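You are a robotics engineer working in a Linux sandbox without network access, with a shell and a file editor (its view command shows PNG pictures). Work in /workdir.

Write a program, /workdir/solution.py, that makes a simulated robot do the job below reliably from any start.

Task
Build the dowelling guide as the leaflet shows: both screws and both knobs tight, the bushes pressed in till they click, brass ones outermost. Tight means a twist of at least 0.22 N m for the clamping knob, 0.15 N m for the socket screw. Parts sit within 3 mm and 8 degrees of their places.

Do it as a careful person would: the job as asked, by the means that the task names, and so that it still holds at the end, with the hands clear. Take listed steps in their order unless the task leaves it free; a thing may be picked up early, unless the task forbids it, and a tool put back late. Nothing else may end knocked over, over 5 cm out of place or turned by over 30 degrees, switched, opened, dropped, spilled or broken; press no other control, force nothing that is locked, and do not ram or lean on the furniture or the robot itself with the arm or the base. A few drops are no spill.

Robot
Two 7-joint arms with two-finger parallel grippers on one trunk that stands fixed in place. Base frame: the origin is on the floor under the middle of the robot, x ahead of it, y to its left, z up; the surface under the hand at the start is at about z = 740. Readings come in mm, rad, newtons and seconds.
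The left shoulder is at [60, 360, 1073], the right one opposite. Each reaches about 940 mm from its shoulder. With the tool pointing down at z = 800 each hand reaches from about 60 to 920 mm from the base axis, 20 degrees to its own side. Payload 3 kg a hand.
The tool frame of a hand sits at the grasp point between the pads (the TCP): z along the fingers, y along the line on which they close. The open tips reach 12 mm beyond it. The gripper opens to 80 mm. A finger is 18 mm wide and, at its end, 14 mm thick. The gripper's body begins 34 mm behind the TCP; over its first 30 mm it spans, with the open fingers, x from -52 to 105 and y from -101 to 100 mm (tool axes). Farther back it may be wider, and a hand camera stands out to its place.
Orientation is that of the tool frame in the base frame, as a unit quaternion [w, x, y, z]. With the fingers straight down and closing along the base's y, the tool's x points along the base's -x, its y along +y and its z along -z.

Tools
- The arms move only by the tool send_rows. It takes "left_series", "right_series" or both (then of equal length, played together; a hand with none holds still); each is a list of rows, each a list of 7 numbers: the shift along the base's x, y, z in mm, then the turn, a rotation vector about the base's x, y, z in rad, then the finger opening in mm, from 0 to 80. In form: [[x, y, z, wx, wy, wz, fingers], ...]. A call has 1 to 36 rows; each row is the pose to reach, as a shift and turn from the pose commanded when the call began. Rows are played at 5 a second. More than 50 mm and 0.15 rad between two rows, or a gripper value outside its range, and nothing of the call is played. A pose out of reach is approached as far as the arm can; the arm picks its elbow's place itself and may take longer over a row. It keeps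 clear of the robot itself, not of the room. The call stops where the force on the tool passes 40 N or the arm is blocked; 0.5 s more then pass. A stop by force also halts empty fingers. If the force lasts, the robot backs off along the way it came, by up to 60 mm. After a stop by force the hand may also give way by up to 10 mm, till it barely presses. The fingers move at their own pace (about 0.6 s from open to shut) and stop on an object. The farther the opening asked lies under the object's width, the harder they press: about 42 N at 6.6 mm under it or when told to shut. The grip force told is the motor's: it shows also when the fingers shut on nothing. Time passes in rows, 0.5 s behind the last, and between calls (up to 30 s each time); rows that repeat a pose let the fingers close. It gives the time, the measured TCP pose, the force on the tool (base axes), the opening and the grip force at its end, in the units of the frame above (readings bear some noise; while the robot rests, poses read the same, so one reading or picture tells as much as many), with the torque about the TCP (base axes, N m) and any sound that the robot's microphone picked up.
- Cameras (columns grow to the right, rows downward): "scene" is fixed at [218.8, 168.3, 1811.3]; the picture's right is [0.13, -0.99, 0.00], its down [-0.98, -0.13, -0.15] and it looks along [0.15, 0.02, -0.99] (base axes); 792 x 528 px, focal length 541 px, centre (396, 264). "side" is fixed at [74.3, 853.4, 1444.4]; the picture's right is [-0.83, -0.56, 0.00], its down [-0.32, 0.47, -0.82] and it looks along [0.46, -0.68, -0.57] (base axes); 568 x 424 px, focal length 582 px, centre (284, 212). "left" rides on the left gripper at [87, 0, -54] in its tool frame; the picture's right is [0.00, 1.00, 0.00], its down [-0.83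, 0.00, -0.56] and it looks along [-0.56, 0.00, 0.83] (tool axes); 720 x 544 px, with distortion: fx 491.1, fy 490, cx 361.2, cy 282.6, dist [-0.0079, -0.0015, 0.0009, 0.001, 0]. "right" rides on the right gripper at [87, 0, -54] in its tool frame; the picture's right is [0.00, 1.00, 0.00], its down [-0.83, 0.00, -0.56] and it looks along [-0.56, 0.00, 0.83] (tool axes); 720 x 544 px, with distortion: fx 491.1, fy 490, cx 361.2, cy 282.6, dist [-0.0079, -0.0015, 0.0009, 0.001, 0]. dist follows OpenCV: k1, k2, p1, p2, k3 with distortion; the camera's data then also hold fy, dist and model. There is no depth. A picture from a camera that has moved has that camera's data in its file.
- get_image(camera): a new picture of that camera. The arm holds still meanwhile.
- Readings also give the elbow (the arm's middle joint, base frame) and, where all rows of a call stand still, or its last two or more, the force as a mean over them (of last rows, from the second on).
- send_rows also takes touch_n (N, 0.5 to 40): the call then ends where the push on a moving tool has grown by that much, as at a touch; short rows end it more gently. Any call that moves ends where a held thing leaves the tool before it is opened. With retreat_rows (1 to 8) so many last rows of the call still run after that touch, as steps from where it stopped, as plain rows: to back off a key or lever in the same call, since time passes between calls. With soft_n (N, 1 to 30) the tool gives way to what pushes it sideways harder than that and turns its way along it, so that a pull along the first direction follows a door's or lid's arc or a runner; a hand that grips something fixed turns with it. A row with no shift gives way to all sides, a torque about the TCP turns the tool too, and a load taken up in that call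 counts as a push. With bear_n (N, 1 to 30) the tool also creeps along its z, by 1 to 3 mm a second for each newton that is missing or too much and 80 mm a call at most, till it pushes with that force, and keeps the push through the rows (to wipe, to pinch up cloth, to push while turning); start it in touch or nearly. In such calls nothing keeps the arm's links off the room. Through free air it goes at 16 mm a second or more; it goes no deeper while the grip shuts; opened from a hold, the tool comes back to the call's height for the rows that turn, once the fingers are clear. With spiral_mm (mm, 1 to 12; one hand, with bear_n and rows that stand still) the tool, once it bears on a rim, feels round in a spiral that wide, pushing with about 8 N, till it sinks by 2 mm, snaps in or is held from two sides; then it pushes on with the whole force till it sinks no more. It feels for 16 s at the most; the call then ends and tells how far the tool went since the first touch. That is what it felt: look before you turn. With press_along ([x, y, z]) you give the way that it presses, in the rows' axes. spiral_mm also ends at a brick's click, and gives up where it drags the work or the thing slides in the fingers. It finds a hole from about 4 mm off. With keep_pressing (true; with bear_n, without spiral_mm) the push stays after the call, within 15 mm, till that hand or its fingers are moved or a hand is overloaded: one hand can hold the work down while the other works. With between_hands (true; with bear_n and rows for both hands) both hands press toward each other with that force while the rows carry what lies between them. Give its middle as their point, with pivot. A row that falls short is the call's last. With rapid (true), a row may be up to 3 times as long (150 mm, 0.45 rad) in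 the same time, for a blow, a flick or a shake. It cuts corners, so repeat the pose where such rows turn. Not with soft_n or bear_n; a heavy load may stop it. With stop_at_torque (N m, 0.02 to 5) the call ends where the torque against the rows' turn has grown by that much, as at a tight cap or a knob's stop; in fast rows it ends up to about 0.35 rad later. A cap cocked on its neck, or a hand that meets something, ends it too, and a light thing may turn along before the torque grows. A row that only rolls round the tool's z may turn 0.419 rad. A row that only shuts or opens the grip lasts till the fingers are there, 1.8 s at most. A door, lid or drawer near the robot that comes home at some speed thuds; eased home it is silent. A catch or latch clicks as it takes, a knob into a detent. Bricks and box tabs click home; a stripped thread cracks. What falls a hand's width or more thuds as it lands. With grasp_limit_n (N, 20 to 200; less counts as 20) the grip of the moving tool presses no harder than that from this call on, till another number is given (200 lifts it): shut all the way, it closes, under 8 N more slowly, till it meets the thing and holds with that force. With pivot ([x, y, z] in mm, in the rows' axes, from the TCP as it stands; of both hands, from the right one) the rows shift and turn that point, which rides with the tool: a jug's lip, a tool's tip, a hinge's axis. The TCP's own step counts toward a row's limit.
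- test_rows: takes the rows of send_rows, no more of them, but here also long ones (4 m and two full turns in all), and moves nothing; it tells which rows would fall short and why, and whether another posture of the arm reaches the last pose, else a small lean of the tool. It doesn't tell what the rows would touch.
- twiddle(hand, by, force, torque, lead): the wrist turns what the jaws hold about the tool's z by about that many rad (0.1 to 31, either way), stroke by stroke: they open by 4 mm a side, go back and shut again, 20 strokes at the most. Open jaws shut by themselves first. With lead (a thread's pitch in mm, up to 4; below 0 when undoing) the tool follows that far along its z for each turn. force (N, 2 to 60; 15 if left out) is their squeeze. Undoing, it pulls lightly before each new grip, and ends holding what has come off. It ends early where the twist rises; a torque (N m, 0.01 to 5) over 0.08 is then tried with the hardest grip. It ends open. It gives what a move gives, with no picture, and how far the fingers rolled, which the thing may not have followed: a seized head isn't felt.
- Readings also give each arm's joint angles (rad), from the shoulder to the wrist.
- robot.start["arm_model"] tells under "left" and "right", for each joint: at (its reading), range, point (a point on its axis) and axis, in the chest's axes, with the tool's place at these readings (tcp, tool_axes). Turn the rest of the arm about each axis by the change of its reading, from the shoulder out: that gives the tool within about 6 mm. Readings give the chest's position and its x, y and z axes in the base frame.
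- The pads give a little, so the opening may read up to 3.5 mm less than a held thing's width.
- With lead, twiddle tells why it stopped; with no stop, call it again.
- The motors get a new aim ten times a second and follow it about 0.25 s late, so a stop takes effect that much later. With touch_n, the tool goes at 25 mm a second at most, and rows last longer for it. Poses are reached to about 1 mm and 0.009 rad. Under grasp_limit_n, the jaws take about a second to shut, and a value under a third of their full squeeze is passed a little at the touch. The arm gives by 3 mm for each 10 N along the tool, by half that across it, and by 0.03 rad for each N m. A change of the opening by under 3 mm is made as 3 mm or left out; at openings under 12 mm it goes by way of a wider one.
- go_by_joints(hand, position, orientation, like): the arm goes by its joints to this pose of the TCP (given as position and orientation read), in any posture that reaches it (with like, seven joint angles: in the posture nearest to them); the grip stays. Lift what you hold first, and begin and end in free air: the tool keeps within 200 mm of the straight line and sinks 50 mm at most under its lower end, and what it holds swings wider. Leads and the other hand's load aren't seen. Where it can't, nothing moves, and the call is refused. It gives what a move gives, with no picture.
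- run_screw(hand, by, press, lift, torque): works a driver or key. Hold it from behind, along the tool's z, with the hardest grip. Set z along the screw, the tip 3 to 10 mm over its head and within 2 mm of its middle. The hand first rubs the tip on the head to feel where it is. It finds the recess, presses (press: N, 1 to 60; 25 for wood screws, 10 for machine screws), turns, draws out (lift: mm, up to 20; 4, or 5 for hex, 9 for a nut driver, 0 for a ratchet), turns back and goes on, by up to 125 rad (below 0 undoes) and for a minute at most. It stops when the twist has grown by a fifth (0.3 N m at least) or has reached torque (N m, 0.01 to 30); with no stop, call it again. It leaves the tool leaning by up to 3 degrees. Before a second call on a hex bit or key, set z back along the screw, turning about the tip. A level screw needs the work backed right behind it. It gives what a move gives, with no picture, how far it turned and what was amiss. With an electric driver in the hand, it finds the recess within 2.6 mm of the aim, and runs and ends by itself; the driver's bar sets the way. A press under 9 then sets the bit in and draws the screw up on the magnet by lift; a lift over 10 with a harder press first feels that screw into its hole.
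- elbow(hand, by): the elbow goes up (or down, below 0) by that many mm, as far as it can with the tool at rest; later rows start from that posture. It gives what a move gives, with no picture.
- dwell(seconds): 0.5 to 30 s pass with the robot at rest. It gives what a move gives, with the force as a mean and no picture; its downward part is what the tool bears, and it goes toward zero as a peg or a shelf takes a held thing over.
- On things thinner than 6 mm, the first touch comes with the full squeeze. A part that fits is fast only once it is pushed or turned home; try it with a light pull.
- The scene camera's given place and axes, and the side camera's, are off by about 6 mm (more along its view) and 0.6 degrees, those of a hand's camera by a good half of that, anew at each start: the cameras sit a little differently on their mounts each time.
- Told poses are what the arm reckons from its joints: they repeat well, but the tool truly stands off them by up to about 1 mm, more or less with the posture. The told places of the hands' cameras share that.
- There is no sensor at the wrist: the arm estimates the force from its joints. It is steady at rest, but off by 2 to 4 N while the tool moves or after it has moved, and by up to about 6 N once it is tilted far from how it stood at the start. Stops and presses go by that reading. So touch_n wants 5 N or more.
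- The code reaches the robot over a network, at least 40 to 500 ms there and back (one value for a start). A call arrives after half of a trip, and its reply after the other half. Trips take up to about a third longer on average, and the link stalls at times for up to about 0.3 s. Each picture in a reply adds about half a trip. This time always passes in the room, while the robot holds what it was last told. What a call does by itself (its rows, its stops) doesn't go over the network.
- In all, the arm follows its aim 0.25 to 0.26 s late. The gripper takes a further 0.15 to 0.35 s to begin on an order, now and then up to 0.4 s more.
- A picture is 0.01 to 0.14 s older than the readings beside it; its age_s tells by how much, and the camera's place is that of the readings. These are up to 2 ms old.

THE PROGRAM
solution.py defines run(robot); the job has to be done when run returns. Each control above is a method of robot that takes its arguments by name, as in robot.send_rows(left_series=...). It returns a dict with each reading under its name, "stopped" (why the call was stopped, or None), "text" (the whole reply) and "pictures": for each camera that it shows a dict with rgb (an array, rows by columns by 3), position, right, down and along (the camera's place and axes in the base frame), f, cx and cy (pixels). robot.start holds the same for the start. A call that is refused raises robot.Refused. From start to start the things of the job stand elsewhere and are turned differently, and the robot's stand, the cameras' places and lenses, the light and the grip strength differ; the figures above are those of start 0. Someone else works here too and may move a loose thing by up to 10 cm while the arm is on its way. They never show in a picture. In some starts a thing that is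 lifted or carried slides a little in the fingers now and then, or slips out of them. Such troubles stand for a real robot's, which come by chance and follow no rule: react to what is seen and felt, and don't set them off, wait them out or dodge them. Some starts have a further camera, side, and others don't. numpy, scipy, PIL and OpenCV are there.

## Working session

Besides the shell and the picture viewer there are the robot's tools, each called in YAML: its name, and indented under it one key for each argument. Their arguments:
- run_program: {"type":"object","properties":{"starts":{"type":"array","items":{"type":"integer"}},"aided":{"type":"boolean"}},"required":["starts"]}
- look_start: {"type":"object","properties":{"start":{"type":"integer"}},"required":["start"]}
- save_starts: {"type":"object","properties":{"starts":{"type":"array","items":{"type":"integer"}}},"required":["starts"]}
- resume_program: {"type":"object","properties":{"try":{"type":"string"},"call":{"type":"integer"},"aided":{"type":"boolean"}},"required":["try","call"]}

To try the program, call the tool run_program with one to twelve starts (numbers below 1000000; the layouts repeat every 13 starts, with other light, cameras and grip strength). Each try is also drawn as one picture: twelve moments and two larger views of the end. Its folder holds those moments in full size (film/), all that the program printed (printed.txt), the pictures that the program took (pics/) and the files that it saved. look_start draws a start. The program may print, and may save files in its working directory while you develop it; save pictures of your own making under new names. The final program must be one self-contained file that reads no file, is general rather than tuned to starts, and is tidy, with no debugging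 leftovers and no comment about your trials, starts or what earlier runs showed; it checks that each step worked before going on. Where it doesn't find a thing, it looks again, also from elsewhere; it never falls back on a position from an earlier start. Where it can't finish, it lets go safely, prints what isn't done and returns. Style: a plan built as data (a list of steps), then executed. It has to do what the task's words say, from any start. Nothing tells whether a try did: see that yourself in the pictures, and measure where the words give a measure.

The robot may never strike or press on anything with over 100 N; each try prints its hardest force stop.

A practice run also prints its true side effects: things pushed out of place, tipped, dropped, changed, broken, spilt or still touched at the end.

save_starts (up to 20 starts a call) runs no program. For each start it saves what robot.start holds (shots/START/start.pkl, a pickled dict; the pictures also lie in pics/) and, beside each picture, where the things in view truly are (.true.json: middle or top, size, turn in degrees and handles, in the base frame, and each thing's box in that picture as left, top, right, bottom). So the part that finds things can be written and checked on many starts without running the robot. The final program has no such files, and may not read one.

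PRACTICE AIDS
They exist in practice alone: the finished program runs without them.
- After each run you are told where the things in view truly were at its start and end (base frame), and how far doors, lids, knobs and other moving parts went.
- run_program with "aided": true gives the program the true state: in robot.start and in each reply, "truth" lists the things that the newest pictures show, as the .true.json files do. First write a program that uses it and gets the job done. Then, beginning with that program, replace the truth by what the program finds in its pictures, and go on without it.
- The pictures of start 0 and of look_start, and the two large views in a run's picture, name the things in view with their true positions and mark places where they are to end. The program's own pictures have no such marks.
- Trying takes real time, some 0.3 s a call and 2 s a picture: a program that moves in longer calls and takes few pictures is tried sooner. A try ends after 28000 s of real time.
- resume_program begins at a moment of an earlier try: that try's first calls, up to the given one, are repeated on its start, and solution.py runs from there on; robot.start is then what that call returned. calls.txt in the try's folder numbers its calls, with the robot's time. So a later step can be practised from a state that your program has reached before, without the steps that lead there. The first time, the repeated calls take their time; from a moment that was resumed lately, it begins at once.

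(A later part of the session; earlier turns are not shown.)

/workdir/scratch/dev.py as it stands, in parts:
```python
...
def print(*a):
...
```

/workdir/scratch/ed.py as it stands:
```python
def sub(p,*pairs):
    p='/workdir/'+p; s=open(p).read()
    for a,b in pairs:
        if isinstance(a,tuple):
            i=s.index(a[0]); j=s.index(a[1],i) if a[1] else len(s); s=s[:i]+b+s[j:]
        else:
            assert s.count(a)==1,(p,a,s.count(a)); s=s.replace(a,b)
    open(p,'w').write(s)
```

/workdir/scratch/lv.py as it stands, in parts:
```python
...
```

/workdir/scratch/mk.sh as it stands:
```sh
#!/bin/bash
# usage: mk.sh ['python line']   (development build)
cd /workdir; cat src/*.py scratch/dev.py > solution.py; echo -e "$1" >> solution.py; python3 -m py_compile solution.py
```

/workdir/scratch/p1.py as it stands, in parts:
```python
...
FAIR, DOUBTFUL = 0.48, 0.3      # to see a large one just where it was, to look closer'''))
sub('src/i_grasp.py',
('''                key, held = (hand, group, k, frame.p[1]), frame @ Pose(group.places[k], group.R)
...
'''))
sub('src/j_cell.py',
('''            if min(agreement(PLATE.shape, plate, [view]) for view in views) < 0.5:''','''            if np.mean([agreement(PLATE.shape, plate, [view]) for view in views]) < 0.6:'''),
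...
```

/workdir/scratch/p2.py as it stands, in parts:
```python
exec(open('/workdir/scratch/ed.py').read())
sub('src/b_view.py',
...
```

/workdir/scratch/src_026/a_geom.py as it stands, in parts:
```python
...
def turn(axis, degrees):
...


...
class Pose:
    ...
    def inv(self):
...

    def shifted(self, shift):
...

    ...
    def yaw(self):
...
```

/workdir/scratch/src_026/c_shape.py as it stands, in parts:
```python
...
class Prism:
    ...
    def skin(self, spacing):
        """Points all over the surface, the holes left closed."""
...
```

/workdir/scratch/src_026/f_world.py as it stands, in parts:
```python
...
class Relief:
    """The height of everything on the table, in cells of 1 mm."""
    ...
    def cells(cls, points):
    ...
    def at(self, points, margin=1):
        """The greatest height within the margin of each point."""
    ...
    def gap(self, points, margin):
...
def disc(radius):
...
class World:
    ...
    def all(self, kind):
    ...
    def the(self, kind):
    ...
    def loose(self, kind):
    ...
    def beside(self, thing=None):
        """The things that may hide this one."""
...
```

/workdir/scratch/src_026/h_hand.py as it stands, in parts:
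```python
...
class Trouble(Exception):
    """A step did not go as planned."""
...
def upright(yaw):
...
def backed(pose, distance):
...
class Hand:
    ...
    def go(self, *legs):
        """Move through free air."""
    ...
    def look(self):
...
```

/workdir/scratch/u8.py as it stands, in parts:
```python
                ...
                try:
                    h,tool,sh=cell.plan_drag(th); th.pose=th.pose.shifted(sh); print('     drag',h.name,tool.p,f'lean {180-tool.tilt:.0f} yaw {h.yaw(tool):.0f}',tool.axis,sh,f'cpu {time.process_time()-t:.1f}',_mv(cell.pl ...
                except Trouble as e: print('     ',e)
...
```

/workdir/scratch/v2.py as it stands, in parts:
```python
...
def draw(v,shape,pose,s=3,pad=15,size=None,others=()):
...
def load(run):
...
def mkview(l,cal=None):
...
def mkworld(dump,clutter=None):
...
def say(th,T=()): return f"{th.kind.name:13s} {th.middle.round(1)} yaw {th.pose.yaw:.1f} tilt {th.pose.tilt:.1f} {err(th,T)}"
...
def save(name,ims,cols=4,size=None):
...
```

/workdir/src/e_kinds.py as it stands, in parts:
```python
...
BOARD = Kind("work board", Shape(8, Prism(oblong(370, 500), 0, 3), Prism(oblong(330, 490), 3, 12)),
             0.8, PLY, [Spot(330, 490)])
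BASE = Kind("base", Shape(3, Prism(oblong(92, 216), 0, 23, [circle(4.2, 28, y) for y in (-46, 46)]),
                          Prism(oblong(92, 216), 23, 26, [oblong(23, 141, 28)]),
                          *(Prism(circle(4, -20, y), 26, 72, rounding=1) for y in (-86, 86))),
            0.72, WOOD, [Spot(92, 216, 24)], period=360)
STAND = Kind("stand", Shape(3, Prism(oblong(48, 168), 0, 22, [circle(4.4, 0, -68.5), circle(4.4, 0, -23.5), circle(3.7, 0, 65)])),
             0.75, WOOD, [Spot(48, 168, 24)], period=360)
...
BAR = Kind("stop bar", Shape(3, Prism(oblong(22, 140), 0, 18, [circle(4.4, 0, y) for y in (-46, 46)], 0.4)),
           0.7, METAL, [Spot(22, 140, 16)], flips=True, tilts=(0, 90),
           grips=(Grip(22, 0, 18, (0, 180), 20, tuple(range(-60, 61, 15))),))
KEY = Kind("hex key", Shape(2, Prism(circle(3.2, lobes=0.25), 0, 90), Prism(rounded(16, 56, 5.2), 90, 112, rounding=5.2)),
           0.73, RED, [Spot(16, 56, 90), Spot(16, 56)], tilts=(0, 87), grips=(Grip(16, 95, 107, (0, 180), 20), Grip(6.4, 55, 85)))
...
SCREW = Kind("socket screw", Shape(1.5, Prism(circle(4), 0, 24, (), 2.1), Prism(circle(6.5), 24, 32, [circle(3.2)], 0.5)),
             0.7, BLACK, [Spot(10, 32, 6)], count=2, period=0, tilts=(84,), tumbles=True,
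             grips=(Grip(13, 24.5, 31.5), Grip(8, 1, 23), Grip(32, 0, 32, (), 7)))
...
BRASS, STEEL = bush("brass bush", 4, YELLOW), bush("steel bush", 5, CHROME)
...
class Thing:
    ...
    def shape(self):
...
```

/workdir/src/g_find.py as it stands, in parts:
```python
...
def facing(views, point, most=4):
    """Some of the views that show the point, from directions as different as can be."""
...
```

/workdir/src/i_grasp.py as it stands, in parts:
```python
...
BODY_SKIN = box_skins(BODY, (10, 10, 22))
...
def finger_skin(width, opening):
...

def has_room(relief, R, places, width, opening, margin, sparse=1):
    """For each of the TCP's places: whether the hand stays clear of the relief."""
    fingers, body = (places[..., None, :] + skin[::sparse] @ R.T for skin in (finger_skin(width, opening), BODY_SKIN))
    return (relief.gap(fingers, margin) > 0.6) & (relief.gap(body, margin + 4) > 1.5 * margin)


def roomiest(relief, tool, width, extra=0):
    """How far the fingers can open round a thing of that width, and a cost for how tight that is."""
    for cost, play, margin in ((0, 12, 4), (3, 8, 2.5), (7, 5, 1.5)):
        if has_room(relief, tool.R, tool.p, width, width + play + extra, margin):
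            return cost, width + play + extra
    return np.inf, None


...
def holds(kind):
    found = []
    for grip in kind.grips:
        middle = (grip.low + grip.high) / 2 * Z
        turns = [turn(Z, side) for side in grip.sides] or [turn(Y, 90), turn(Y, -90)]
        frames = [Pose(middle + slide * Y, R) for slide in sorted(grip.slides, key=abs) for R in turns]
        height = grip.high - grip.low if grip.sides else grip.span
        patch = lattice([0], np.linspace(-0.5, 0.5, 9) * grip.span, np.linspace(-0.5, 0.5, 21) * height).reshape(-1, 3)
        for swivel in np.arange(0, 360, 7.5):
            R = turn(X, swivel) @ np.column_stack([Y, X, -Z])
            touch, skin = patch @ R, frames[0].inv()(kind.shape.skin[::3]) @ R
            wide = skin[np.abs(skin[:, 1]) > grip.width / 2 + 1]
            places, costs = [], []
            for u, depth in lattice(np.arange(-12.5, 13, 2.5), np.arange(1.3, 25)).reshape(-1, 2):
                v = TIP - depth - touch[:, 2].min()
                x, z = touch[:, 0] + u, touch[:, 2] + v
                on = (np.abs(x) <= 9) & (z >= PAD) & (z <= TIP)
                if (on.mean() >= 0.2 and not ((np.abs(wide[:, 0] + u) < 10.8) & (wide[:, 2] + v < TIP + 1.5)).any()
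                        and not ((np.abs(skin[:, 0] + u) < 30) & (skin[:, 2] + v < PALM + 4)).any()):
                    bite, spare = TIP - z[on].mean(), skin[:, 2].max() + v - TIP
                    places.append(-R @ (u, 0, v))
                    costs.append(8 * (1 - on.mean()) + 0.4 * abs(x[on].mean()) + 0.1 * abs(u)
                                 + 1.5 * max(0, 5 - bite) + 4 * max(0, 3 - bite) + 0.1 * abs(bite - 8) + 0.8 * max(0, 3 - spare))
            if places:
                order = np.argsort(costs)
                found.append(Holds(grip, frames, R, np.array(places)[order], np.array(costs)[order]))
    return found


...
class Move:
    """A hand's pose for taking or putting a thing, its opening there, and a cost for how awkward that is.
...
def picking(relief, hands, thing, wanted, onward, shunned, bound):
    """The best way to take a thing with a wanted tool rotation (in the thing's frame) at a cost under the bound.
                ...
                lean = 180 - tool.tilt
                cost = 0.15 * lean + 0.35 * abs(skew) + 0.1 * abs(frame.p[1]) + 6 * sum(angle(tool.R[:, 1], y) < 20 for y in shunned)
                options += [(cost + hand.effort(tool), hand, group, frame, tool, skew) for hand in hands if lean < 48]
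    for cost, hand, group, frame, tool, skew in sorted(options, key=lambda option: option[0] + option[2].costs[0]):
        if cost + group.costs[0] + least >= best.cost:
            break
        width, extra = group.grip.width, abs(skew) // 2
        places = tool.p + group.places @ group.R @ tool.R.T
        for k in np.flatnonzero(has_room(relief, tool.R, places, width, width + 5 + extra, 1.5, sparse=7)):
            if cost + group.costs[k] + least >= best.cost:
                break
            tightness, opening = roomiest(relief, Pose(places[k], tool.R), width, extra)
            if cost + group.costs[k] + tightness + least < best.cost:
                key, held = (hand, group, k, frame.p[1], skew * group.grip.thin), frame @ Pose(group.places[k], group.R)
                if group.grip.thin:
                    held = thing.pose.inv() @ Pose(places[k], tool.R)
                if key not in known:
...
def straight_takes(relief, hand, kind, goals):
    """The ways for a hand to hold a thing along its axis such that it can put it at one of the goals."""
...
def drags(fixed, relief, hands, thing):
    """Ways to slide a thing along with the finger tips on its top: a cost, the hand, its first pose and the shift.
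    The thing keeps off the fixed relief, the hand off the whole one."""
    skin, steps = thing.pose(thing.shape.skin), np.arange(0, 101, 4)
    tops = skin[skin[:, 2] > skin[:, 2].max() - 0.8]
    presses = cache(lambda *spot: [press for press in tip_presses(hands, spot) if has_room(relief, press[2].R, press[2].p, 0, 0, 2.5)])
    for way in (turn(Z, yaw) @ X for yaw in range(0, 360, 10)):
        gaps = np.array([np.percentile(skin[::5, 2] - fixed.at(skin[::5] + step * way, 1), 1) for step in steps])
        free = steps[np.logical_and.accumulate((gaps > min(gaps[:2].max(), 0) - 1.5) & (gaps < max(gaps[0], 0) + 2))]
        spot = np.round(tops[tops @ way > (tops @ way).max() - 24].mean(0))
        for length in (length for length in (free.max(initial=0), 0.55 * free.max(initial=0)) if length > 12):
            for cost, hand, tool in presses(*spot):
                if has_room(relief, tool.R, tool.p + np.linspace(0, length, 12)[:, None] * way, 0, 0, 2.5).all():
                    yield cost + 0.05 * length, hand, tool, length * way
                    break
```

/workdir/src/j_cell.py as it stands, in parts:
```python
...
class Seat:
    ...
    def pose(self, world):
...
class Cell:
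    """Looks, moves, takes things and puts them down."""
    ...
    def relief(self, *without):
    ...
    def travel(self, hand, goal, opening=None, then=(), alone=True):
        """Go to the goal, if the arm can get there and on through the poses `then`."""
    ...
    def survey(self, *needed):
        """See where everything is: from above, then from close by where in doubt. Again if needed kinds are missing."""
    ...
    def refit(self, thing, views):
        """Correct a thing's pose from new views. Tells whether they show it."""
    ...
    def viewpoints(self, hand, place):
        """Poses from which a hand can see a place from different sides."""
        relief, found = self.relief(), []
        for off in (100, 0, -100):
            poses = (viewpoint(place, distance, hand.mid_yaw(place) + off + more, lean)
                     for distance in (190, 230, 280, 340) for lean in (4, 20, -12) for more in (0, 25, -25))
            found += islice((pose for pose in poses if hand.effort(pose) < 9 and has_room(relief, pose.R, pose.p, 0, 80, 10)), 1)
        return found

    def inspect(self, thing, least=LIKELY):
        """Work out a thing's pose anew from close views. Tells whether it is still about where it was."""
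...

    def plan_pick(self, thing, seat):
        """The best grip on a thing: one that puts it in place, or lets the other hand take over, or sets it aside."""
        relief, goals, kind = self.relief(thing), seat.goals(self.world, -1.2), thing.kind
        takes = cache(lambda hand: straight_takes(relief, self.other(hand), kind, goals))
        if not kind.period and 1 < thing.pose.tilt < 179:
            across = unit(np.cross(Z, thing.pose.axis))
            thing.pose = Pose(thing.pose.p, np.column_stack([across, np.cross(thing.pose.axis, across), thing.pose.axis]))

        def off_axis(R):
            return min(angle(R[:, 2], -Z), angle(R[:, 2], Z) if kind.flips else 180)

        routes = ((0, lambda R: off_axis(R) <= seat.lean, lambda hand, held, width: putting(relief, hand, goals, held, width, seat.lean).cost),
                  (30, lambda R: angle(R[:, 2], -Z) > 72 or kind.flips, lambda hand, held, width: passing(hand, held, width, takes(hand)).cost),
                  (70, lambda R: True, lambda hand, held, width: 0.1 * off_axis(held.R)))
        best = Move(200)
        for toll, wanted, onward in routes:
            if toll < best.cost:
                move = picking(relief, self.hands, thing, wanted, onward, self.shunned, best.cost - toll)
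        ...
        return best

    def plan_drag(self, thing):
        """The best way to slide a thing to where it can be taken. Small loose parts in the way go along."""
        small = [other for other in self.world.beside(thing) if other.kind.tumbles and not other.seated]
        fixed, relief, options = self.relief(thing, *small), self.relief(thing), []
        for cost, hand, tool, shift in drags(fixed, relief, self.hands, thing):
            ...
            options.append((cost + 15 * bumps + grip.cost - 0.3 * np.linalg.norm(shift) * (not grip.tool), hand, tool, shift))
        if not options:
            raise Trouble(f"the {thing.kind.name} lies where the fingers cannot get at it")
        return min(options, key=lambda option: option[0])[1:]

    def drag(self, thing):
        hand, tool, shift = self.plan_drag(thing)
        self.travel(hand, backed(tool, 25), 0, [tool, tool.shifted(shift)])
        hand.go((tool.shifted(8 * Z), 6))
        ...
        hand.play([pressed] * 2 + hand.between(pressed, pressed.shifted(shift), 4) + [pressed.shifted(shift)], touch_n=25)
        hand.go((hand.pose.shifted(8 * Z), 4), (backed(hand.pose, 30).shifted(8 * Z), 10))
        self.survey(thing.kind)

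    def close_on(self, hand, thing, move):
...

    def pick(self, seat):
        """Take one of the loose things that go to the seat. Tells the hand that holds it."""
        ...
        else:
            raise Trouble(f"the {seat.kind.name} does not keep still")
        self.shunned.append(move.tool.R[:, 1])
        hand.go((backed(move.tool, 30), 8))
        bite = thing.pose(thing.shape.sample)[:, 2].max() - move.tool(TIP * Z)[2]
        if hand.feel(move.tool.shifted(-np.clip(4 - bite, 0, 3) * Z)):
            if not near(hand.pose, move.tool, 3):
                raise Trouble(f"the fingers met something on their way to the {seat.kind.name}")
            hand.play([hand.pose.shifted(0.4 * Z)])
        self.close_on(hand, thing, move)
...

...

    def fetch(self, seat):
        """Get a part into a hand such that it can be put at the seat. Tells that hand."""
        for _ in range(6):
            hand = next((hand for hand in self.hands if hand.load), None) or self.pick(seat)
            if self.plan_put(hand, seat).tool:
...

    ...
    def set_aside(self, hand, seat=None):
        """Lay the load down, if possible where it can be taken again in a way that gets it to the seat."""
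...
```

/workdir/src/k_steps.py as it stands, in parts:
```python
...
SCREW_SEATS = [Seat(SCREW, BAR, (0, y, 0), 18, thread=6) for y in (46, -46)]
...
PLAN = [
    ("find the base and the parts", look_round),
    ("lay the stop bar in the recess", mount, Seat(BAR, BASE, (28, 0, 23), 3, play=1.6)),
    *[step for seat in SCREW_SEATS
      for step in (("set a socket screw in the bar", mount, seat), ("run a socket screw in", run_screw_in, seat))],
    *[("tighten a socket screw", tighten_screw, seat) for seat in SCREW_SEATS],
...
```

look_start:
  start: 1

```text
t: 0.0
left_position: [479.5, 415.7, 1069.3]
left_orientation: [0.0, 0.0, 1.0, 0.0]
left_force: [0.0, 0.0, 0.0]
left_torque: [0.0, 0.0, 0.0]
left_grip_width: 80.0
left_finger_force: 0.1
left_joint angles: [-0.105, -0.374, -0.026, 2.47, -0.01, 1.045, -0.124]
left_elbow: [21.0, 358.0, 1397.0]
right_position: [623.5, -6.9, 1010.0]
right_orientation: [0.0, -0.001, 1.0, -0.001]
right_force: [0.0, 0.0, 0.0]
right_torque: [0.0, 0.0, 0.0]
right_grip_width: 80.0
right_finger_force: 0.1
right_joint angles: [0.492, 0.408, 0.079, 1.667, -0.037, 1.068, 0.581]
right_elbow: [234.1, -259.2, 1329.9]
chest position: [0.0, -0.3, 1072.9]
chest axes: [[1.0, 0.0, 0.0], [0.0, 1.0, 0.0], [0.0, 0.0, 1.0]]
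pictures: runs/027_start1/pics/000_scene.png, runs/027_start1/pics/000_right.png, runs/027_start1/pics/000_left.png, runs/027_start1/pics/000_side.png
```

View /workdir/runs/027_start1/pics/000_right.png

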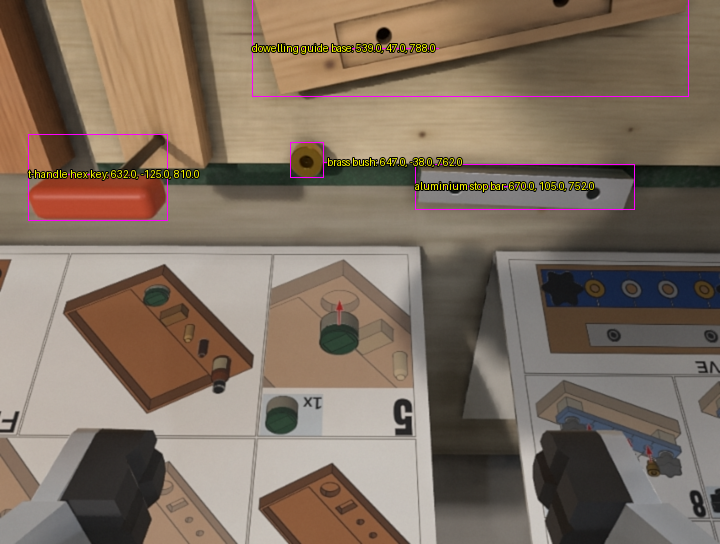

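```bash
cd /workdir; cat scratch/o1.txt; cat > scratch/w5.py <<'E'
exec(open('/workdir/scratch/v2.py').read())
ims=[]
for arg in sys.argv[1:]:
    w=mkworld(pickle.load(open(f'scratch/w{arg}.pkl','rb')),np.load(f'scratch/c{arg}.npy'))
    for t in w.things: print(say(t))
    h=w.relief().heights; c=w.the(BOARD).pose.p
    im=cv2.applyColorMap(np.clip((h-740)*3,0,255).astype(np.uint8),cv2.COLORMAP_TURBO)[...,::-1]
    i,j=Relief.cells(c); ims.append(np.ascontiguousarray(im[i-260:i+340,j-340:j+340][::-1,::-1]))
save('o',ims,cols=2)
E
python3 scratch/w5.py 14.0 19.0 | grep -E "board|base|bar|screw|stand|key|rest"
```

```text
work board    [490.1  64.9 746. ] yaw -179.9 tilt 0.0 
base          [538.8  47.2 788. ] yaw 11.4 tilt 0.0 
stand         [ 566.4 -125.1  763. ] yaw -90.0 tilt 0.0 
washer rest   [570.1 249.8 759. ] yaw 90.0 tilt 0.0 
stop bar      [669.8 104.2 752. ] yaw 177.9 tilt 0.0 
hex key       [ 632.  -125.   809.1] yaw -179.1 tilt 0.3 
socket screw  [522.1 -92.7 757.1] yaw 8.6 tilt 79.8 
socket screw  [296.  -80.5 745.8] yaw -132.6 tilt 88.9 
work board    [490.  -34.8 746. ] yaw -180.0 tilt 0.0 
base          [530.8 -34.6 788. ] yaw 0.0 tilt 0.0 
stand         [ 566.3 -224.3  763. ] yaw -90.0 tilt 0.0 
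washer rest   [570.3 150.3 759. ] yaw 89.9 tilt 0.0 
stop bar      [624.7 -34.8 761. ] yaw -179.9 tilt 0.0 
hex key       [ 631.1 -224.4  810.8] yaw -179.6 tilt 0.9 
socket screw  [ 617.6 -145.3  757.3] yaw -113.5 tilt 81.7 
socket screw  [ 539.8 -191.   757.4] yaw 13.9 tilt 80.8 
```

View /workdir/scratch/o.png

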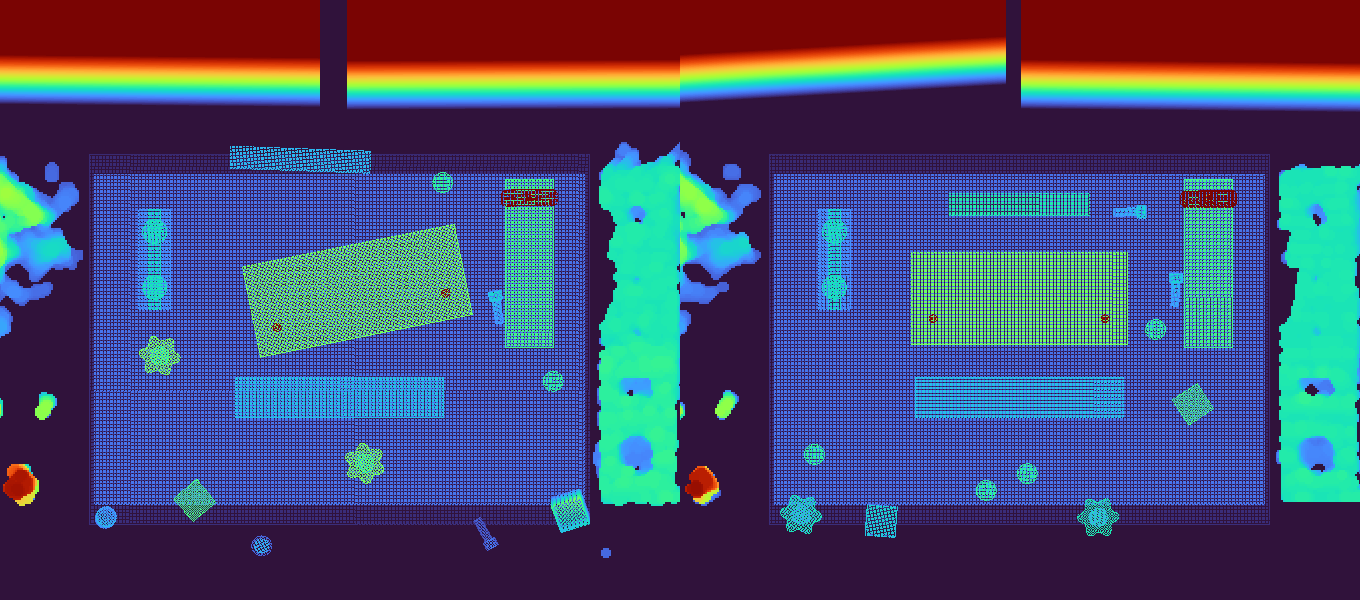

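```bash
cd /workdir; cat scratch/o1.txt; cat > scratch/w6.py <<'E'
exec(open('/workdir/scratch/v2.py').read())
st0=pickle.load(open('/workdir/shots/0/start.pkl','rb'))
for arg in ('14.0','14.1'):
    w=mkworld(pickle.load(open(f'scratch/w{arg}.pkl','rb')),np.load(f'scratch/c{arg}.npy')); bar=w.the(BAR); R=w.relief(bar)
    for y in (20,50,60,70,80,90,100,160): print(y,[int(R.at(np.array([x,y,0.]),0)) for x in range(720,800,10)])
    print(say(bar))
    for slide in (-45,-30,0,45):
      for s in (0,4,8,12):
        Rt=turn(Z,bar.pose.yaw-180)@turn(Y,-s)@upright(90)
        out=[]
        for z in np.arange(762,774,0.5):
            p=np.r_[bar.pose((0,-slide,0))[:2],z]+(758-z)*np.tan(np.radians(s))*X
            if R.gap(p+finger_skin(22,28)@Rt.T,1.5)>0.6: break
        far=(p+Rt@(0,11,12))[2],(p+Rt@(0,-11,12))[2]
        print(slide,s,p,'bite',761-np.array(far),'body gap',[round(float(R.gap(p+BODY_SKIN@Rt.T,m)),1) for m in (0,2,5.5)])
E
python3 scratch/w6.py | head -26; python3 - <<'E'
import json
print([t['name'] for t in json.load(open('/workdir/shots/1/pics/000_scene.true.json'))][:40] if 0 else '')
import glob
f=glob.glob('/workdir/shots/1/pics/*scene*.true.json')[0]; d=json.load(open(f)); d=d if isinstance(d,list) else d.get('things',d)
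print([t['name'] for t in d])
E
```

```text
20 [740, 757, 775, 792, 809, 826, 844, 861]
50 [740, 758, 775, 792, 809, 827, 844, 861]
60 [740, 740, 740, 740, 740, 740, 740, 740]
70 [740, 740, 740, 740, 740, 740, 740, 740]
80 [740, 740, 740, 740, 740, 740, 740, 740]
90 [740, 753, 770, 787, 804, 822, 839, 856]
100 [740, 753, 770, 787, 804, 822, 839, 856]
160 [740, 752, 769, 786, 803, 821, 838, 855]
stop bar      [669.8 104.2 752. ] yaw 177.9 tilt 0.0 
-45 0 [668.16  59.2  765.  ] bite [8. 8.] body gap [-25.5, -29.0, -36.0]
-45 4 [667.53  59.2  767.  ] bite [6.74 5.2 ] body gap [-11.5, -15.0, -22.0]
-45 8 [666.69  59.2  768.5 ] bite [5.91 2.85] body gap [3.7, 0.2, -6.8]
-45 12 [665.51  59.2  770.5 ] bite [ 4.52 -0.05] body gap [5.2, 5.2, 5.2]
-30 0 [668.71  74.19 765.  ] bite [8. 8.] body gap [-25.5, -29.0, -36.0]
-30 4 [668.08  74.19 767.  ] bite [6.74 5.2 ] body gap [-11.5, -15.0, -22.0]
-30 8 [667.23  74.19 768.5 ] bite [5.91 2.85] body gap [3.7, 0.2, -6.8]
-30 12 [666.05  74.19 770.5 ] bite [ 4.52 -0.05] body gap [5.2, 5.2, 5.2]
0 0 [669.79 104.18 765.  ] bite [8. 8.] body gap [-25.5, -29.0, -35.5]
0 4 [669.16 104.18 767.  ] bite [6.74 5.2 ] body gap [-9.5, -13.0, -20.0]
0 8 [668.31 104.18 768.5 ] bite [5.91 2.85] body gap [5.2, 1.7, -4.8]
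0 12 [667.13 104.18 770.5 ] bite [ 4.52 -0.05] body gap [5.2, 5.2, 5.2]
45 0 [671.42 149.15 765.  ] bite [8. 8.] body gap [-26.5, -30.0, -37.0]
45 4 [670.79 149.15 767.  ] bite [6.74 5.2 ] body gap [-12.5, -16.0, -22.5]
45 8 [669.94 149.15 768.5 ] bite [5.91 2.85] body gap [2.7, -0.8, -7.8]
45 12 [668.76 149.15 770.5 ] bite [ 4.52 -0.05] body gap [5.2, 5.2, 5.2]
20 [740, 755, 772, 789, 806, 823, 840, 857]

['dowelling guide base', 'aluminium stop bar', 'blue guide plate', 'spacer block', 'wide washer', 'spacer block', 'wide washer', 'clamping knob', 'socket screw', 'clamping knob', 'socket screw', 'brass bush', 'steel bush', 'steel bush', 'brass bush', 't-handle hex key']
```

```bash
cd /workdir; cat > scratch/p3.py <<'E'
exec(open('/workdir/scratch/ed.py').read())
sub('src/i_grasp.py',
('''def has_room(relief, R, places, width, opening, margin, sparse=1):
    """For each of the TCP's places: whether the hand stays clear of the relief."""
    fingers, body = (places[..., None, :] + skin[::sparse] @ R.T for skin in (finger_skin(width, opening), BODY_SKIN))
    return (relief.gap(fingers, margin) > 0.6) & (relief.gap(body, margin + 4) > 1.5 * margin)
''','''def has_room(relief, R, places, width, opening, margin, body_margin, sparse=1):
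    """For each of the TCP's places: whether the fingers and the gripper's body stay clear of the relief."""
    fingers, body = (places[..., None, :] + skin[::sparse] @ R.T for skin in (finger_skin(width, opening), BODY_SKIN))
    return (relief.gap(fingers, margin) > 0.6) & (relief.gap(body, body_margin) > 0.7 * body_margin)
'''),
('''    for cost, play, margin in ((0, 12, 4), (3, 8, 2.5), (7, 5, 1.5)):
        if has_room(relief, tool.R, tool.p, width, width + play + extra, margin):
''','''    for cost, play, *margins in ((0, 12, 4, 8), (3, 8, 2.5, 6), (7, 5, 1.5, 5), (20, 5, 1.5, 1)):
        if has_room(relief, tool.R, tool.p, width, width + play + extra, *margins):
'''),
('width + 5 + extra, 1.5, sparse=7','width + 5 + extra, 1.5, 1, sparse=7'),
('on.mean() >= 0.2','on.mean() >= 0.15'),
('press[2].p, 0, 0, 2.5)','press[2].p, 0, 0, 2.5, 6)'),('* way, 0, 0, 2.5)','* way, 0, 0, 2.5, 6)'))
sub('src/j_cell.py',('0, 80, 10)','0, 80, 10, 15)'))
E
python3 scratch/p3.py; (python3 scratch/u8.py 14.0 > scratch/o1.txt 2>&1 &) ; python3 scratch/u8.py 19.0; sleep 5; cat scratch/o1.txt; ls runs | grep -E "start(19|6|32|45)$"
```

```text
== 19.0
  socket screw  [ 617.6 -145.3  757.3] yaw 1.3 tilt 81.7         cost  69.2 left  lean 7 yaw -91 held[ 3.  11.3  8.5] psi 83 w 8 o 20 cpu 2.8
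  socket screw  [ 539.8 -191.   757.4] yaw 87.5 tilt 80.8        NONE cpu 3.1
      the socket screw lies where the fingers cannot get at it
  brass bush    [ 500.1 -171.2  761.9] yaw -0.8 tilt 0.0         cost  33.2 left  lean 22 yaw -63 held[ 1.5 -2.7 26.4] psi 15 w 19.8 o 35.8 cpu 5.5
  cpu 32.243065014
016_start6
021_start19
```

```bash
cd /workdir; cat scratch/o1.txt; cat > scratch/w7.py <<'E'
exec(open('/workdir/scratch/v2.py').read())
def _mv(m): return f"cost {m.cost:5.1f} {m.hand.name:5s} lean {180-m.tool.tilt:.0f} yaw {m.hand.yaw(m.tool):.0f} held{m.held.p.round(1)} psi {180-m.held.tilt:.0f} w {m.width} o {m.opening}" if m.tool else 'NONE'
st0=pickle.load(open('/workdir/shots/0/start.pkl','rb')); arg='19.0'
cell=Cell(NS(start=st0)); cell.world=w=mkworld(pickle.load(open(f'scratch/w{arg}.pkl','rb')),np.load(f'scratch/c{arg}.npy'))
bar=w.the(BAR); bar.pose=PLAN[1][2].pose(w); bar.seated=True
sc=w.all(SCREW)[1]; print(sc.pose.axis, sc.pose.p)
for k in (BRASS,KEY,STAND):
    t=min(w.all(k),key=lambda t:np.linalg.norm(t.middle-sc.middle)); w.things.remove(t)
    print('without',k.name,_mv(cell.plan_pick(sc,SCREW_SEATS[1])))
    try: h,tool,sh=cell.plan_drag(sc); print(h.name,tool.p,180-tool.tilt,sh)
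    except Trouble as e: print(e)
    w.things.append(t)
L=load('021_start19'); V=[mkview(l) for l in L if l['tag']=='photograph'][:16]
save('o',[draw(v,SCREW.shape,sc.pose,size=400,pad=70) for v in facing(V,sc.middle,4)])
E
python3 scratch/w7.py
```

```text
[ 0.99 -0.04  0.16] [ 523.98 -190.35  754.83]
without brass bush NONE
left [ 556.22 -183.78  783.3 ] 26.0 [-98.48  17.36   0.  ]
without hex key NONE
right [ 553.  -187.2  778. ] 0.0 [18.38 21.91  0.  ]
without stand cost  80.4 right lean 6 yaw -2 held[ 0.   7.  27.3] psi 75 w 13 o 25
right [ 553. -192.  778.] 0.0 [ -8.79 -49.83   0.  ]
```

View /workdir/scratch/o.png

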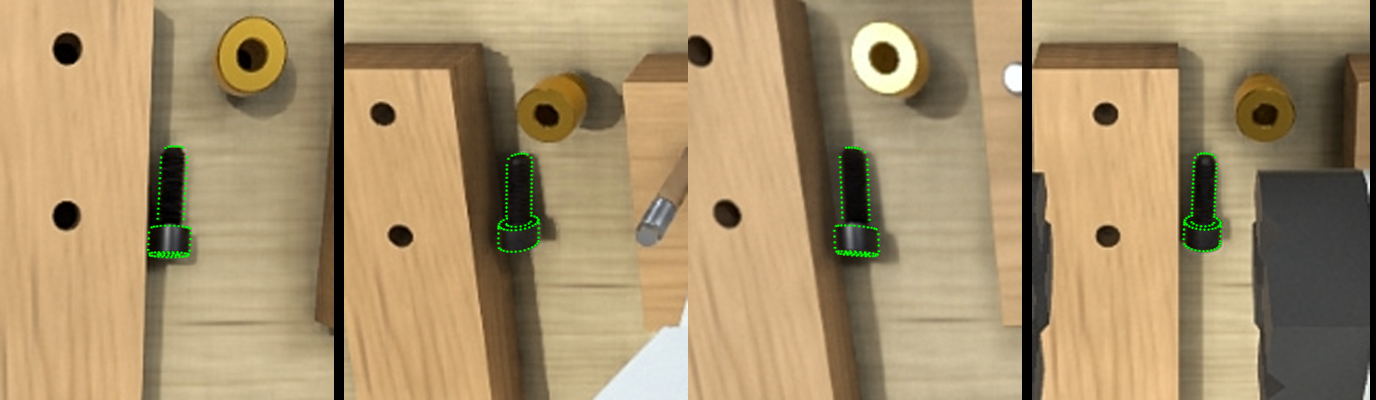

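```bash
cd /workdir; cat scratch/o1.txt; cat > scratch/p4.py <<'E'
exec(open('/workdir/scratch/ed.py').read())
sub('src/j_cell.py',
(('    def plan_pick(self','        if not kind.period and 1 <'),'''    def plan_pick(self, thing, seat=None):
        """The best grip on a thing: one that puts it in the seat, or lets the other hand take over, or sets it aside."""
        relief, goals, kind = self.relief(thing), seat and seat.goals(self.world, -1.2), thing.kind
        takes = cache(lambda hand: straight_takes(relief, self.other(hand), kind, goals))
'''),
('        for toll, wanted, onward in routes:','        for toll, wanted, onward in routes if seat else routes[-1:]:'),
('''        if not options:
            raise Trouble(f"the {thing.kind.name} lies where the fingers cannot get at it")
        return min(options, key=lambda option: option[0])[1:]

    def drag(self, thing):
        hand, tool, shift = self.plan_drag(thing)
''','''        return min(options, key=lambda option: option[0], default=[0])[1:]

    def make_room(self, thing):
        """Slide a thing out to where it can be taken, or else take away a small part beside it."""
        if plan := self.plan_drag(thing):
            self.drag(*plan)
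            return self.survey(thing.kind)
        gaps = {other: np.linalg.norm(other.middle - thing.middle) - thing.shape.radius
                for other in self.world.beside(thing) if other.kind.tumbles and not other.seated}
        for other in sorted(gaps, key=gaps.get):
            if gaps[other] < 70 and self.plan_pick(other).tool:
                return self.set_aside(self.pick(lambda: [other]))
        raise Trouble(f"the {thing.kind.name} lies where the fingers cannot get at it")

    def drag(self, hand, tool, shift):
'''),
('''        hand.go((hand.pose.shifted(8 * Z), 4), (backed(hand.pose, 30).shifted(8 * Z), 10))
        self.survey(thing.kind)
''','''        hand.go((hand.pose.shifted(8 * Z), 4), (backed(hand.pose, 30).shifted(8 * Z), 10))
'''),
(('    def pick(self, seat)','        self.shunned.append'),'''    def approach(self, choice, seat):
        """Bring a hand over the first thing of the choice that can be taken, and see that it still lies there.
        Tells the thing and the move that takes it."""
        inspected = []
        for _ in range(9):
            things = choice()
            plans = ((thing, self.plan_pick(thing, seat)) for thing in things)
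            thing, move = next((plan for plan in plans if plan[1].tool), (things[0], Move()))
            if thing not in inspected and (thing.pose.tilt > 0.5 or not move.tool or self.shunned):
                inspected.append(thing)
                if not self.inspect(thing):
                    raise Trouble(f"the {thing.kind.name} is no longer where it was")
            elif not move.tool:
                self.make_room(thing)
                inspected.clear()
            else:
                was = thing.pose
                self.travel(move.hand, backed(move.tool, 42), move.opening, [move.tool, move.tool.shifted(60 * Z)])
                if not self.refit(thing, [move.hand.look()]):
                    raise Trouble(f"the {thing.kind.name} is no longer where it was")
                if np.linalg.norm(thing.middle - was(thing.shape.middle)) < 3:
                    return thing, replace(move, tool=thing.pose @ was.inv() @ move.tool)
        raise Trouble(f"the {thing.kind.name} does not keep still")

    def pick(self, choice, seat=None):
        """Take one of the things that choice() lists. Tells the hand that holds it."""
        thing, move = self.approach(choice, seat)
        hand = move.hand
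'''),
('''                raise Trouble(f"the fingers met something on their way to the {seat.kind.name}")
''','''                raise Trouble(f"the fingers met something on their way to the {thing.kind.name}")
'''),
('''    def fetch(self, seat):
''','''    def spares(self, seat):
        """The loose things that go to the seat, the nearest first."""
        if not self.world.loose(seat.kind):
            self.survey(seat.kind)
        place = seat.pose(self.world).p
        return sorted(self.world.loose(seat.kind), key=lambda thing: np.linalg.norm(thing.middle - place))

    def fetch(self, seat):
'''),
('or self.pick(seat)','or self.pick(lambda: self.spares(seat), seat)'))
E
python3 scratch/p4.py; sed -i 's/h,tool,sh=cell.plan_drag(th)/h,tool,sh=cell.plan_drag(th) or 1\/0/; s/except Trouble as e/except Exception as e/' scratch/u8.py; scratch/mk.sh 'LIMIT=4200; TROUBLES=7'; ps aux | grep u8 | head -3
```

```text
root      5940  0.0  0.0      0     0 ?        I    11:22   0:00 [kworker/u8:4-ext4-rsv-conversion]
root      5984  0.0  0.0      0     0 ?        I    11:46   0:00 [kworker/u8:1-ext4-rsv-conversion]
root      6021  0.0  0.0      0     0 ?        I    12:10   0:00 [kworker/u8:2-flush-254:0]
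```

```bash
cd /workdir; cat scratch/o1.txt; time python3 scratch/u8.py 14.0 2>&1 | tail
```

```text
Still running in the background as job /tmp/bash_jobs.1000/8e1f14fc0fe0 (pid 6829).
```

```bash
kill -- -$(cat /tmp/bash_jobs.1000/8e1f14fc0fe0/pid); pkill -f u8.py; cd /workdir; cat > scratch/w8.py <<'E'
exec(open('/workdir/scratch/v2.py').read())
def _mv(m): return f"cost {m.cost:5.1f} {m.hand.name:5s} p{m.tool.p} lean {180-m.tool.tilt:.0f} yaw {m.hand.yaw(m.tool):.0f} held{m.held.p.round(1)} psi {180-m.held.tilt:.0f} w {m.width} o {m.opening}" if m.tool else 'NONE'
st0=pickle.load(open('/workdir/shots/0/start.pkl','rb'))
for arg in ('14.0','14.1'):
    cell=Cell(NS(start=st0)); cell.world=w=mkworld(pickle.load(open(f'scratch/w{arg}.pkl','rb')),np.load(f'scratch/c{arg}.npy'))
    bar=w.the(BAR); t=time.time(); print(_mv(cell.plan_pick(bar,PLAN[1][2])),time.time()-t,flush=True)
    for t_ in w.things:
        if t_.kind.grips and t_ is not bar:
            t=time.time(); print(say(t_),_mv(cell.plan_pick(t_)),'%.1f'%(time.time()-t),flush=True)
    break
E
timeout 200 python3 scratch/w8.py
```

```text
NONE 3.6317451000213623
guide plate   [432.1  64.9 757. ] yaw 0.1 tilt 0.0  cost  76.2 right p[432.1   64.94 764.7 ] lean 0 yaw 90 held[ 0.   0.  12.7] psi 0 w 40 o 52 0.5
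hex key       [ 632.  -125.   809.1] yaw -179.1 tilt 0.3  cost  73.0 right p[ 631.74 -124.87  857.77] lean 0 yaw 91 held[  0.    0.  104.7] psi 0 w 16 o 28 0.7
knob          [473.8 244.8 765. ] yaw 21.9 tilt 0.0  cost  74.5 left  p[474.71 244.08 775.69] lean 15 yaw -38 held[ 0.6 -1.  23.7] psi 15 w 37.6 o 49.6 0.8
knob          [366.1  39.8 765. ] yaw 67.2 tilt 0.0  cost  71.8 right p[366.1   39.76 775.7 ] lean 0 yaw 127 held[ 0.   0.  23.7] psi 0 w 37.6 o 49.6 0.1
brass bush    [ 448.2 -148.8  761.9] yaw 0.8 tilt 0.0  cost  71.8 left  p[ 448.21 -148.78  771.  ] lean 0 yaw -119 held[ 0.  0. 19.] psi 0 w 19.8 o 31.8 0.9
brass bush    [646.8 -38.2 761.9] yaw -0.4 tilt 0.0  cost  72.4 right p[646.83 -38.22 770.99] lean 0 yaw 45 held[ 0.  0. 19.] psi 0 w 19.8 o 31.8 0.3
washer        [597.8 249.9 767. ] yaw -2.5 tilt 0.0  cost  77.3 left  p[598.63 249.82 773.63] lean 7 yaw -3 held[0.9 0.  7.6] psi 8 w 24 o 36 0.7
washer        [541.9 249.7 767. ] yaw -0.8 tilt 0.0  cost  77.5 left  p[543.62 249.63 773.44] lean 15 yaw -1 held[1.7 0.  7.4] psi 15 w 24 o 36 0.4
socket screw  [522.1 -92.7 757.1] yaw 8.6 tilt 79.8  NONE 3.1
socket screw  [296.  -80.5 745.8] yaw -132.6 tilt 88.9  cost  86.9 left  p[282.42 -87.98 754.87] lean 6 yaw -151 held[ 0.   8.8 31.7] psi 83 w 13 o 25 0.5
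spacer        [329.  209.7 763. ] yaw 39.7 tilt 0.0  cost  76.2 right p[328.98 209.73 767.7 ] lean 0 yaw 130 held[ 0.   0.  15.7] psi 0 w 30 o 42 0.4
spacer        [ 318.7 -165.9  760.2] yaw 20.5 tilt 23.7  cost  80.8 left  p[ 316.66 -166.51  765.36] lean 22 yaw -70 held[ 0.  -0.7 16.5] psi 8 w 30 o 42 0.3
steel bush    [283.5 142.8 749.9] yaw 77.5 tilt 180.0  cost  92.8 right p[283.17 143.94 763.88] lean 8 yaw 107 held[ 1.  -0.6 -4.1] psi 173 w 14 o 26 1.3
steel bush    [310.8 299.3 750.3] yaw -28.9 tilt 14.5  cost  82.9 left  p[308.22 302.92 760.43] lean 29 yaw -46 held[ 1.7  6.5 18.7] psi 15 w 19.8 o 27.8 1.5
```

```bash
cd /workdir; cat > scratch/p5.py <<'E'
exec(open('/workdir/scratch/ed.py').read())
sub('src/i_grasp.py',('on.mean() >= 0.15','on.mean() >= 0.14'))
sub('src/j_cell.py',('np.clip(4 - bite, 0, 3)','np.clip(6 - bite, 0, 3)'),
(('        fixed, relief, options = self.relief(thing, *small)','    def make_room'),'''        fixed, relief, best = self.relief(thing, *small), self.relief(thing), (np.inf,)
        ways = sorted(drags(fixed, relief, self.hands, thing), key=lambda way: way[0] - 0.3 * np.linalg.norm(way[3]))
        for cost, hand, tool, shift in ways[:24]:
            moved = Thing(thing.kind, thing.pose.shifted(shift))
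            bumps = relief.gap(moved.pose(moved.shape.sample), 1) < fixed.gap(moved.pose(moved.shape.sample), 1) - 2
            cost, bound = cost + 15 * bumps, 60 - 0.3 * np.linalg.norm(shift)
            cost += picking(fixed if bumps else relief, self.hands, moved, lambda R: True, lambda *_: 0, (),
                            min(bound, best[0] - cost)).cost
            if cost < best[0] - 0.01:
                best = cost, hand, tool, shift
        return best[1:]

'''))
E
python3 scratch/p5.py; (timeout 250 python3 -u scratch/u8.py 19.0 > scratch/o1.txt 2>&1 &) ; time timeout 250 python3 -u scratch/u8.py 14.0; cat scratch/o1.txt
```

```text
== 14.0
  stop bar      [669.8 104.2 752. ] yaw 177.9 tilt 0.0           cost  43.9 left  lean 8 yaw -92 held[ 0.   0.  26.7] psi 0 w 22 o 31 cpu 1.9
  socket screw  [522.1 -92.7 757.1] yaw 99.0 tilt 79.8           NONE cpu 4.5
  socket screw  [296.  -80.5 745.8] yaw -61.3 tilt 88.9          cost  53.6 left  lean 1 yaw -151 held[ 0.  10.7 12. ] psi 90 w 8 o 20 cpu 4.3
  socket screw  [522.1 -92.7 757.1] yaw 99.0 tilt 79.8           NONE cpu 3.7
      division by zero
== 19.0
  socket screw  [ 617.6 -145.3  757.3] yaw 1.3 tilt 81.7         cost  69.2 left  lean 7 yaw -91 held[ 3.  11.3  8.5] psi 83 w 8 o 20 cpu 2.9
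  socket screw  [ 539.8 -191.   757.4] yaw 87.5 tilt 80.8        NONE cpu 3.1
      division by zero
  brass bush    [ 500.1 -171.2  761.9] yaw -0.8 tilt 0.0         cost  33.2 left  lean 22 yaw -63 held[ 1.5 -2.7 26.4] psi 15 w 19.8 o 35.8 cpu 5.6
  cpu 32.693652365
real	4m10.007s
user	4m9.558s
sys	0m0.152s
```

```bash
cd /workdir; pkill -f u8.py; cat > scratch/w9.py <<'E'
exec(open('/workdir/scratch/v2.py').read())
import faulthandler; faulthandler.dump_traceback_later(100,exit=True)
def _mv(m): return f"cost {m.cost:5.1f} {m.hand.name:5s} p{m.tool.p} lean {180-m.tool.tilt:.0f} yaw {m.hand.yaw(m.tool):.0f} held{m.held.p.round(1)} psi {180-m.held.tilt:.0f} w {m.width} o {m.opening}" if m.tool else 'NONE'
st0=pickle.load(open('/workdir/shots/0/start.pkl','rb')); arg='14.0'
cell=Cell(NS(start=st0)); cell.world=w=mkworld(pickle.load(open(f'scratch/w{arg}.pkl','rb')),np.load(f'scratch/c{arg}.npy'))
sc=w.all(SCREW)[0]; print(sc.pose.p,sc.pose.axis,w.the(BASE).pose(np.array([[46,-108,26],[-46,-108,26],[-20,-86,72]])))
h=w.relief().heights; i,j=Relief.cells(sc.middle)
im=cv2.applyColorMap(np.clip((cv2.dilate(h,disc(1))-740)*3,0,255).astype(np.uint8),cv2.COLORMAP_TURBO)[...,::-1]
save('o',[cv2.resize(np.ascontiguousarray(im[i-120:i+140,j-120:j+120][::-1,::-1]),None,fx=2,fy=2)],cols=1)
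for title,action,*a in PLAN:
    if action in (mount,press_in):
        seat=a[0]; th=min(w.loose(seat.kind),key=lambda t:np.linalg.norm(t.middle-seat.pose(w).p))
        if th.kind not in (BAR,SCREW):
            t=time.time(); print(say(th),end=' ',flush=True); print(_mv(cell.plan_pick(th,seat)),'%.1f'%(time.time()-t),flush=True)
        th.pose=seat.pose(w).shifted(-seat.thread*Z); th.seated=True
E
timeout 120 python3 scratch/w9.py 2>&1 | cut -c1-200
```

```text
[506.57 -95.2  754.25] [0.97 0.15 0.18] [[605.18 -49.64 778.  ]
 [514.98 -67.77 778.  ]
 [536.14 -41.07 824.  ]]
spacer        [329.  209.7 763. ] yaw 39.7 tilt 0.0  cost  28.3 right p[328.98 209.73 767.7 ] lean 0 yaw 130 held[ 0.   0.  15.7] psi 0 w 30 o 42 0.4
spacer        [ 318.7 -165.9  760.2] yaw 20.5 tilt 23.7  cost  17.3 left  p[ 316.3  -166.63  766.28] lean 22 yaw -70 held[ 0.  -0.9 17.5] psi 8 w 30 o 42 0.2
guide plate   [432.1  64.9 757. ] yaw 0.1 tilt 0.0  cost   7.3 right p[432.1   64.94 764.7 ] lean 0 yaw 90 held[ 0.   0.  12.7] psi 0 w 40 o 52 0.4
washer        [541.9 249.7 767. ] yaw -0.8 tilt 0.0  cost  12.8 left  p[541.72 249.66 776.02] lean 15 yaw -1 held[-0.2  0.  10. ] psi 15 w 24 o 36 0.8
washer        [597.8 249.9 767. ] yaw -2.5 tilt 0.0  cost   9.0 left  p[597.76 249.86 774.7 ] lean 0 yaw -3 held[-0.   0.   8.7] psi 0 w 24 o 36 0.3
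knob          [473.8 244.8 765. ] yaw 21.9 tilt 0.0  cost   7.5 left  p[474.71 244.08 775.69] lean 15 yaw -38 held[ 0.6 -1.  23.7] psi 15 w 37.6 o 49.6 0.6
knob          [366.1  39.8 765. ] yaw 67.2 tilt 0.0  cost   2.1 right p[366.1   39.76 775.7 ] lean 0 yaw 127 held[ 0.   0.  23.7] psi 0 w 37.6 o 49.6 0.1
brass bush    [646.8 -38.2 761.9] yaw -0.4 tilt 0.0  cost  10.8 right p[646.83 -38.22 775.99] lean 0 yaw 45 held[ 0.  0. 24.] psi 0 w 19.8 o 31.8 1.8
steel bush    [283.5 142.8 749.9] yaw 77.5 tilt 180.0  Timeout (0:01:40)!
Thread 0x00007f7dbbf3a780 (most recent call first):
  <invalid frame>
```

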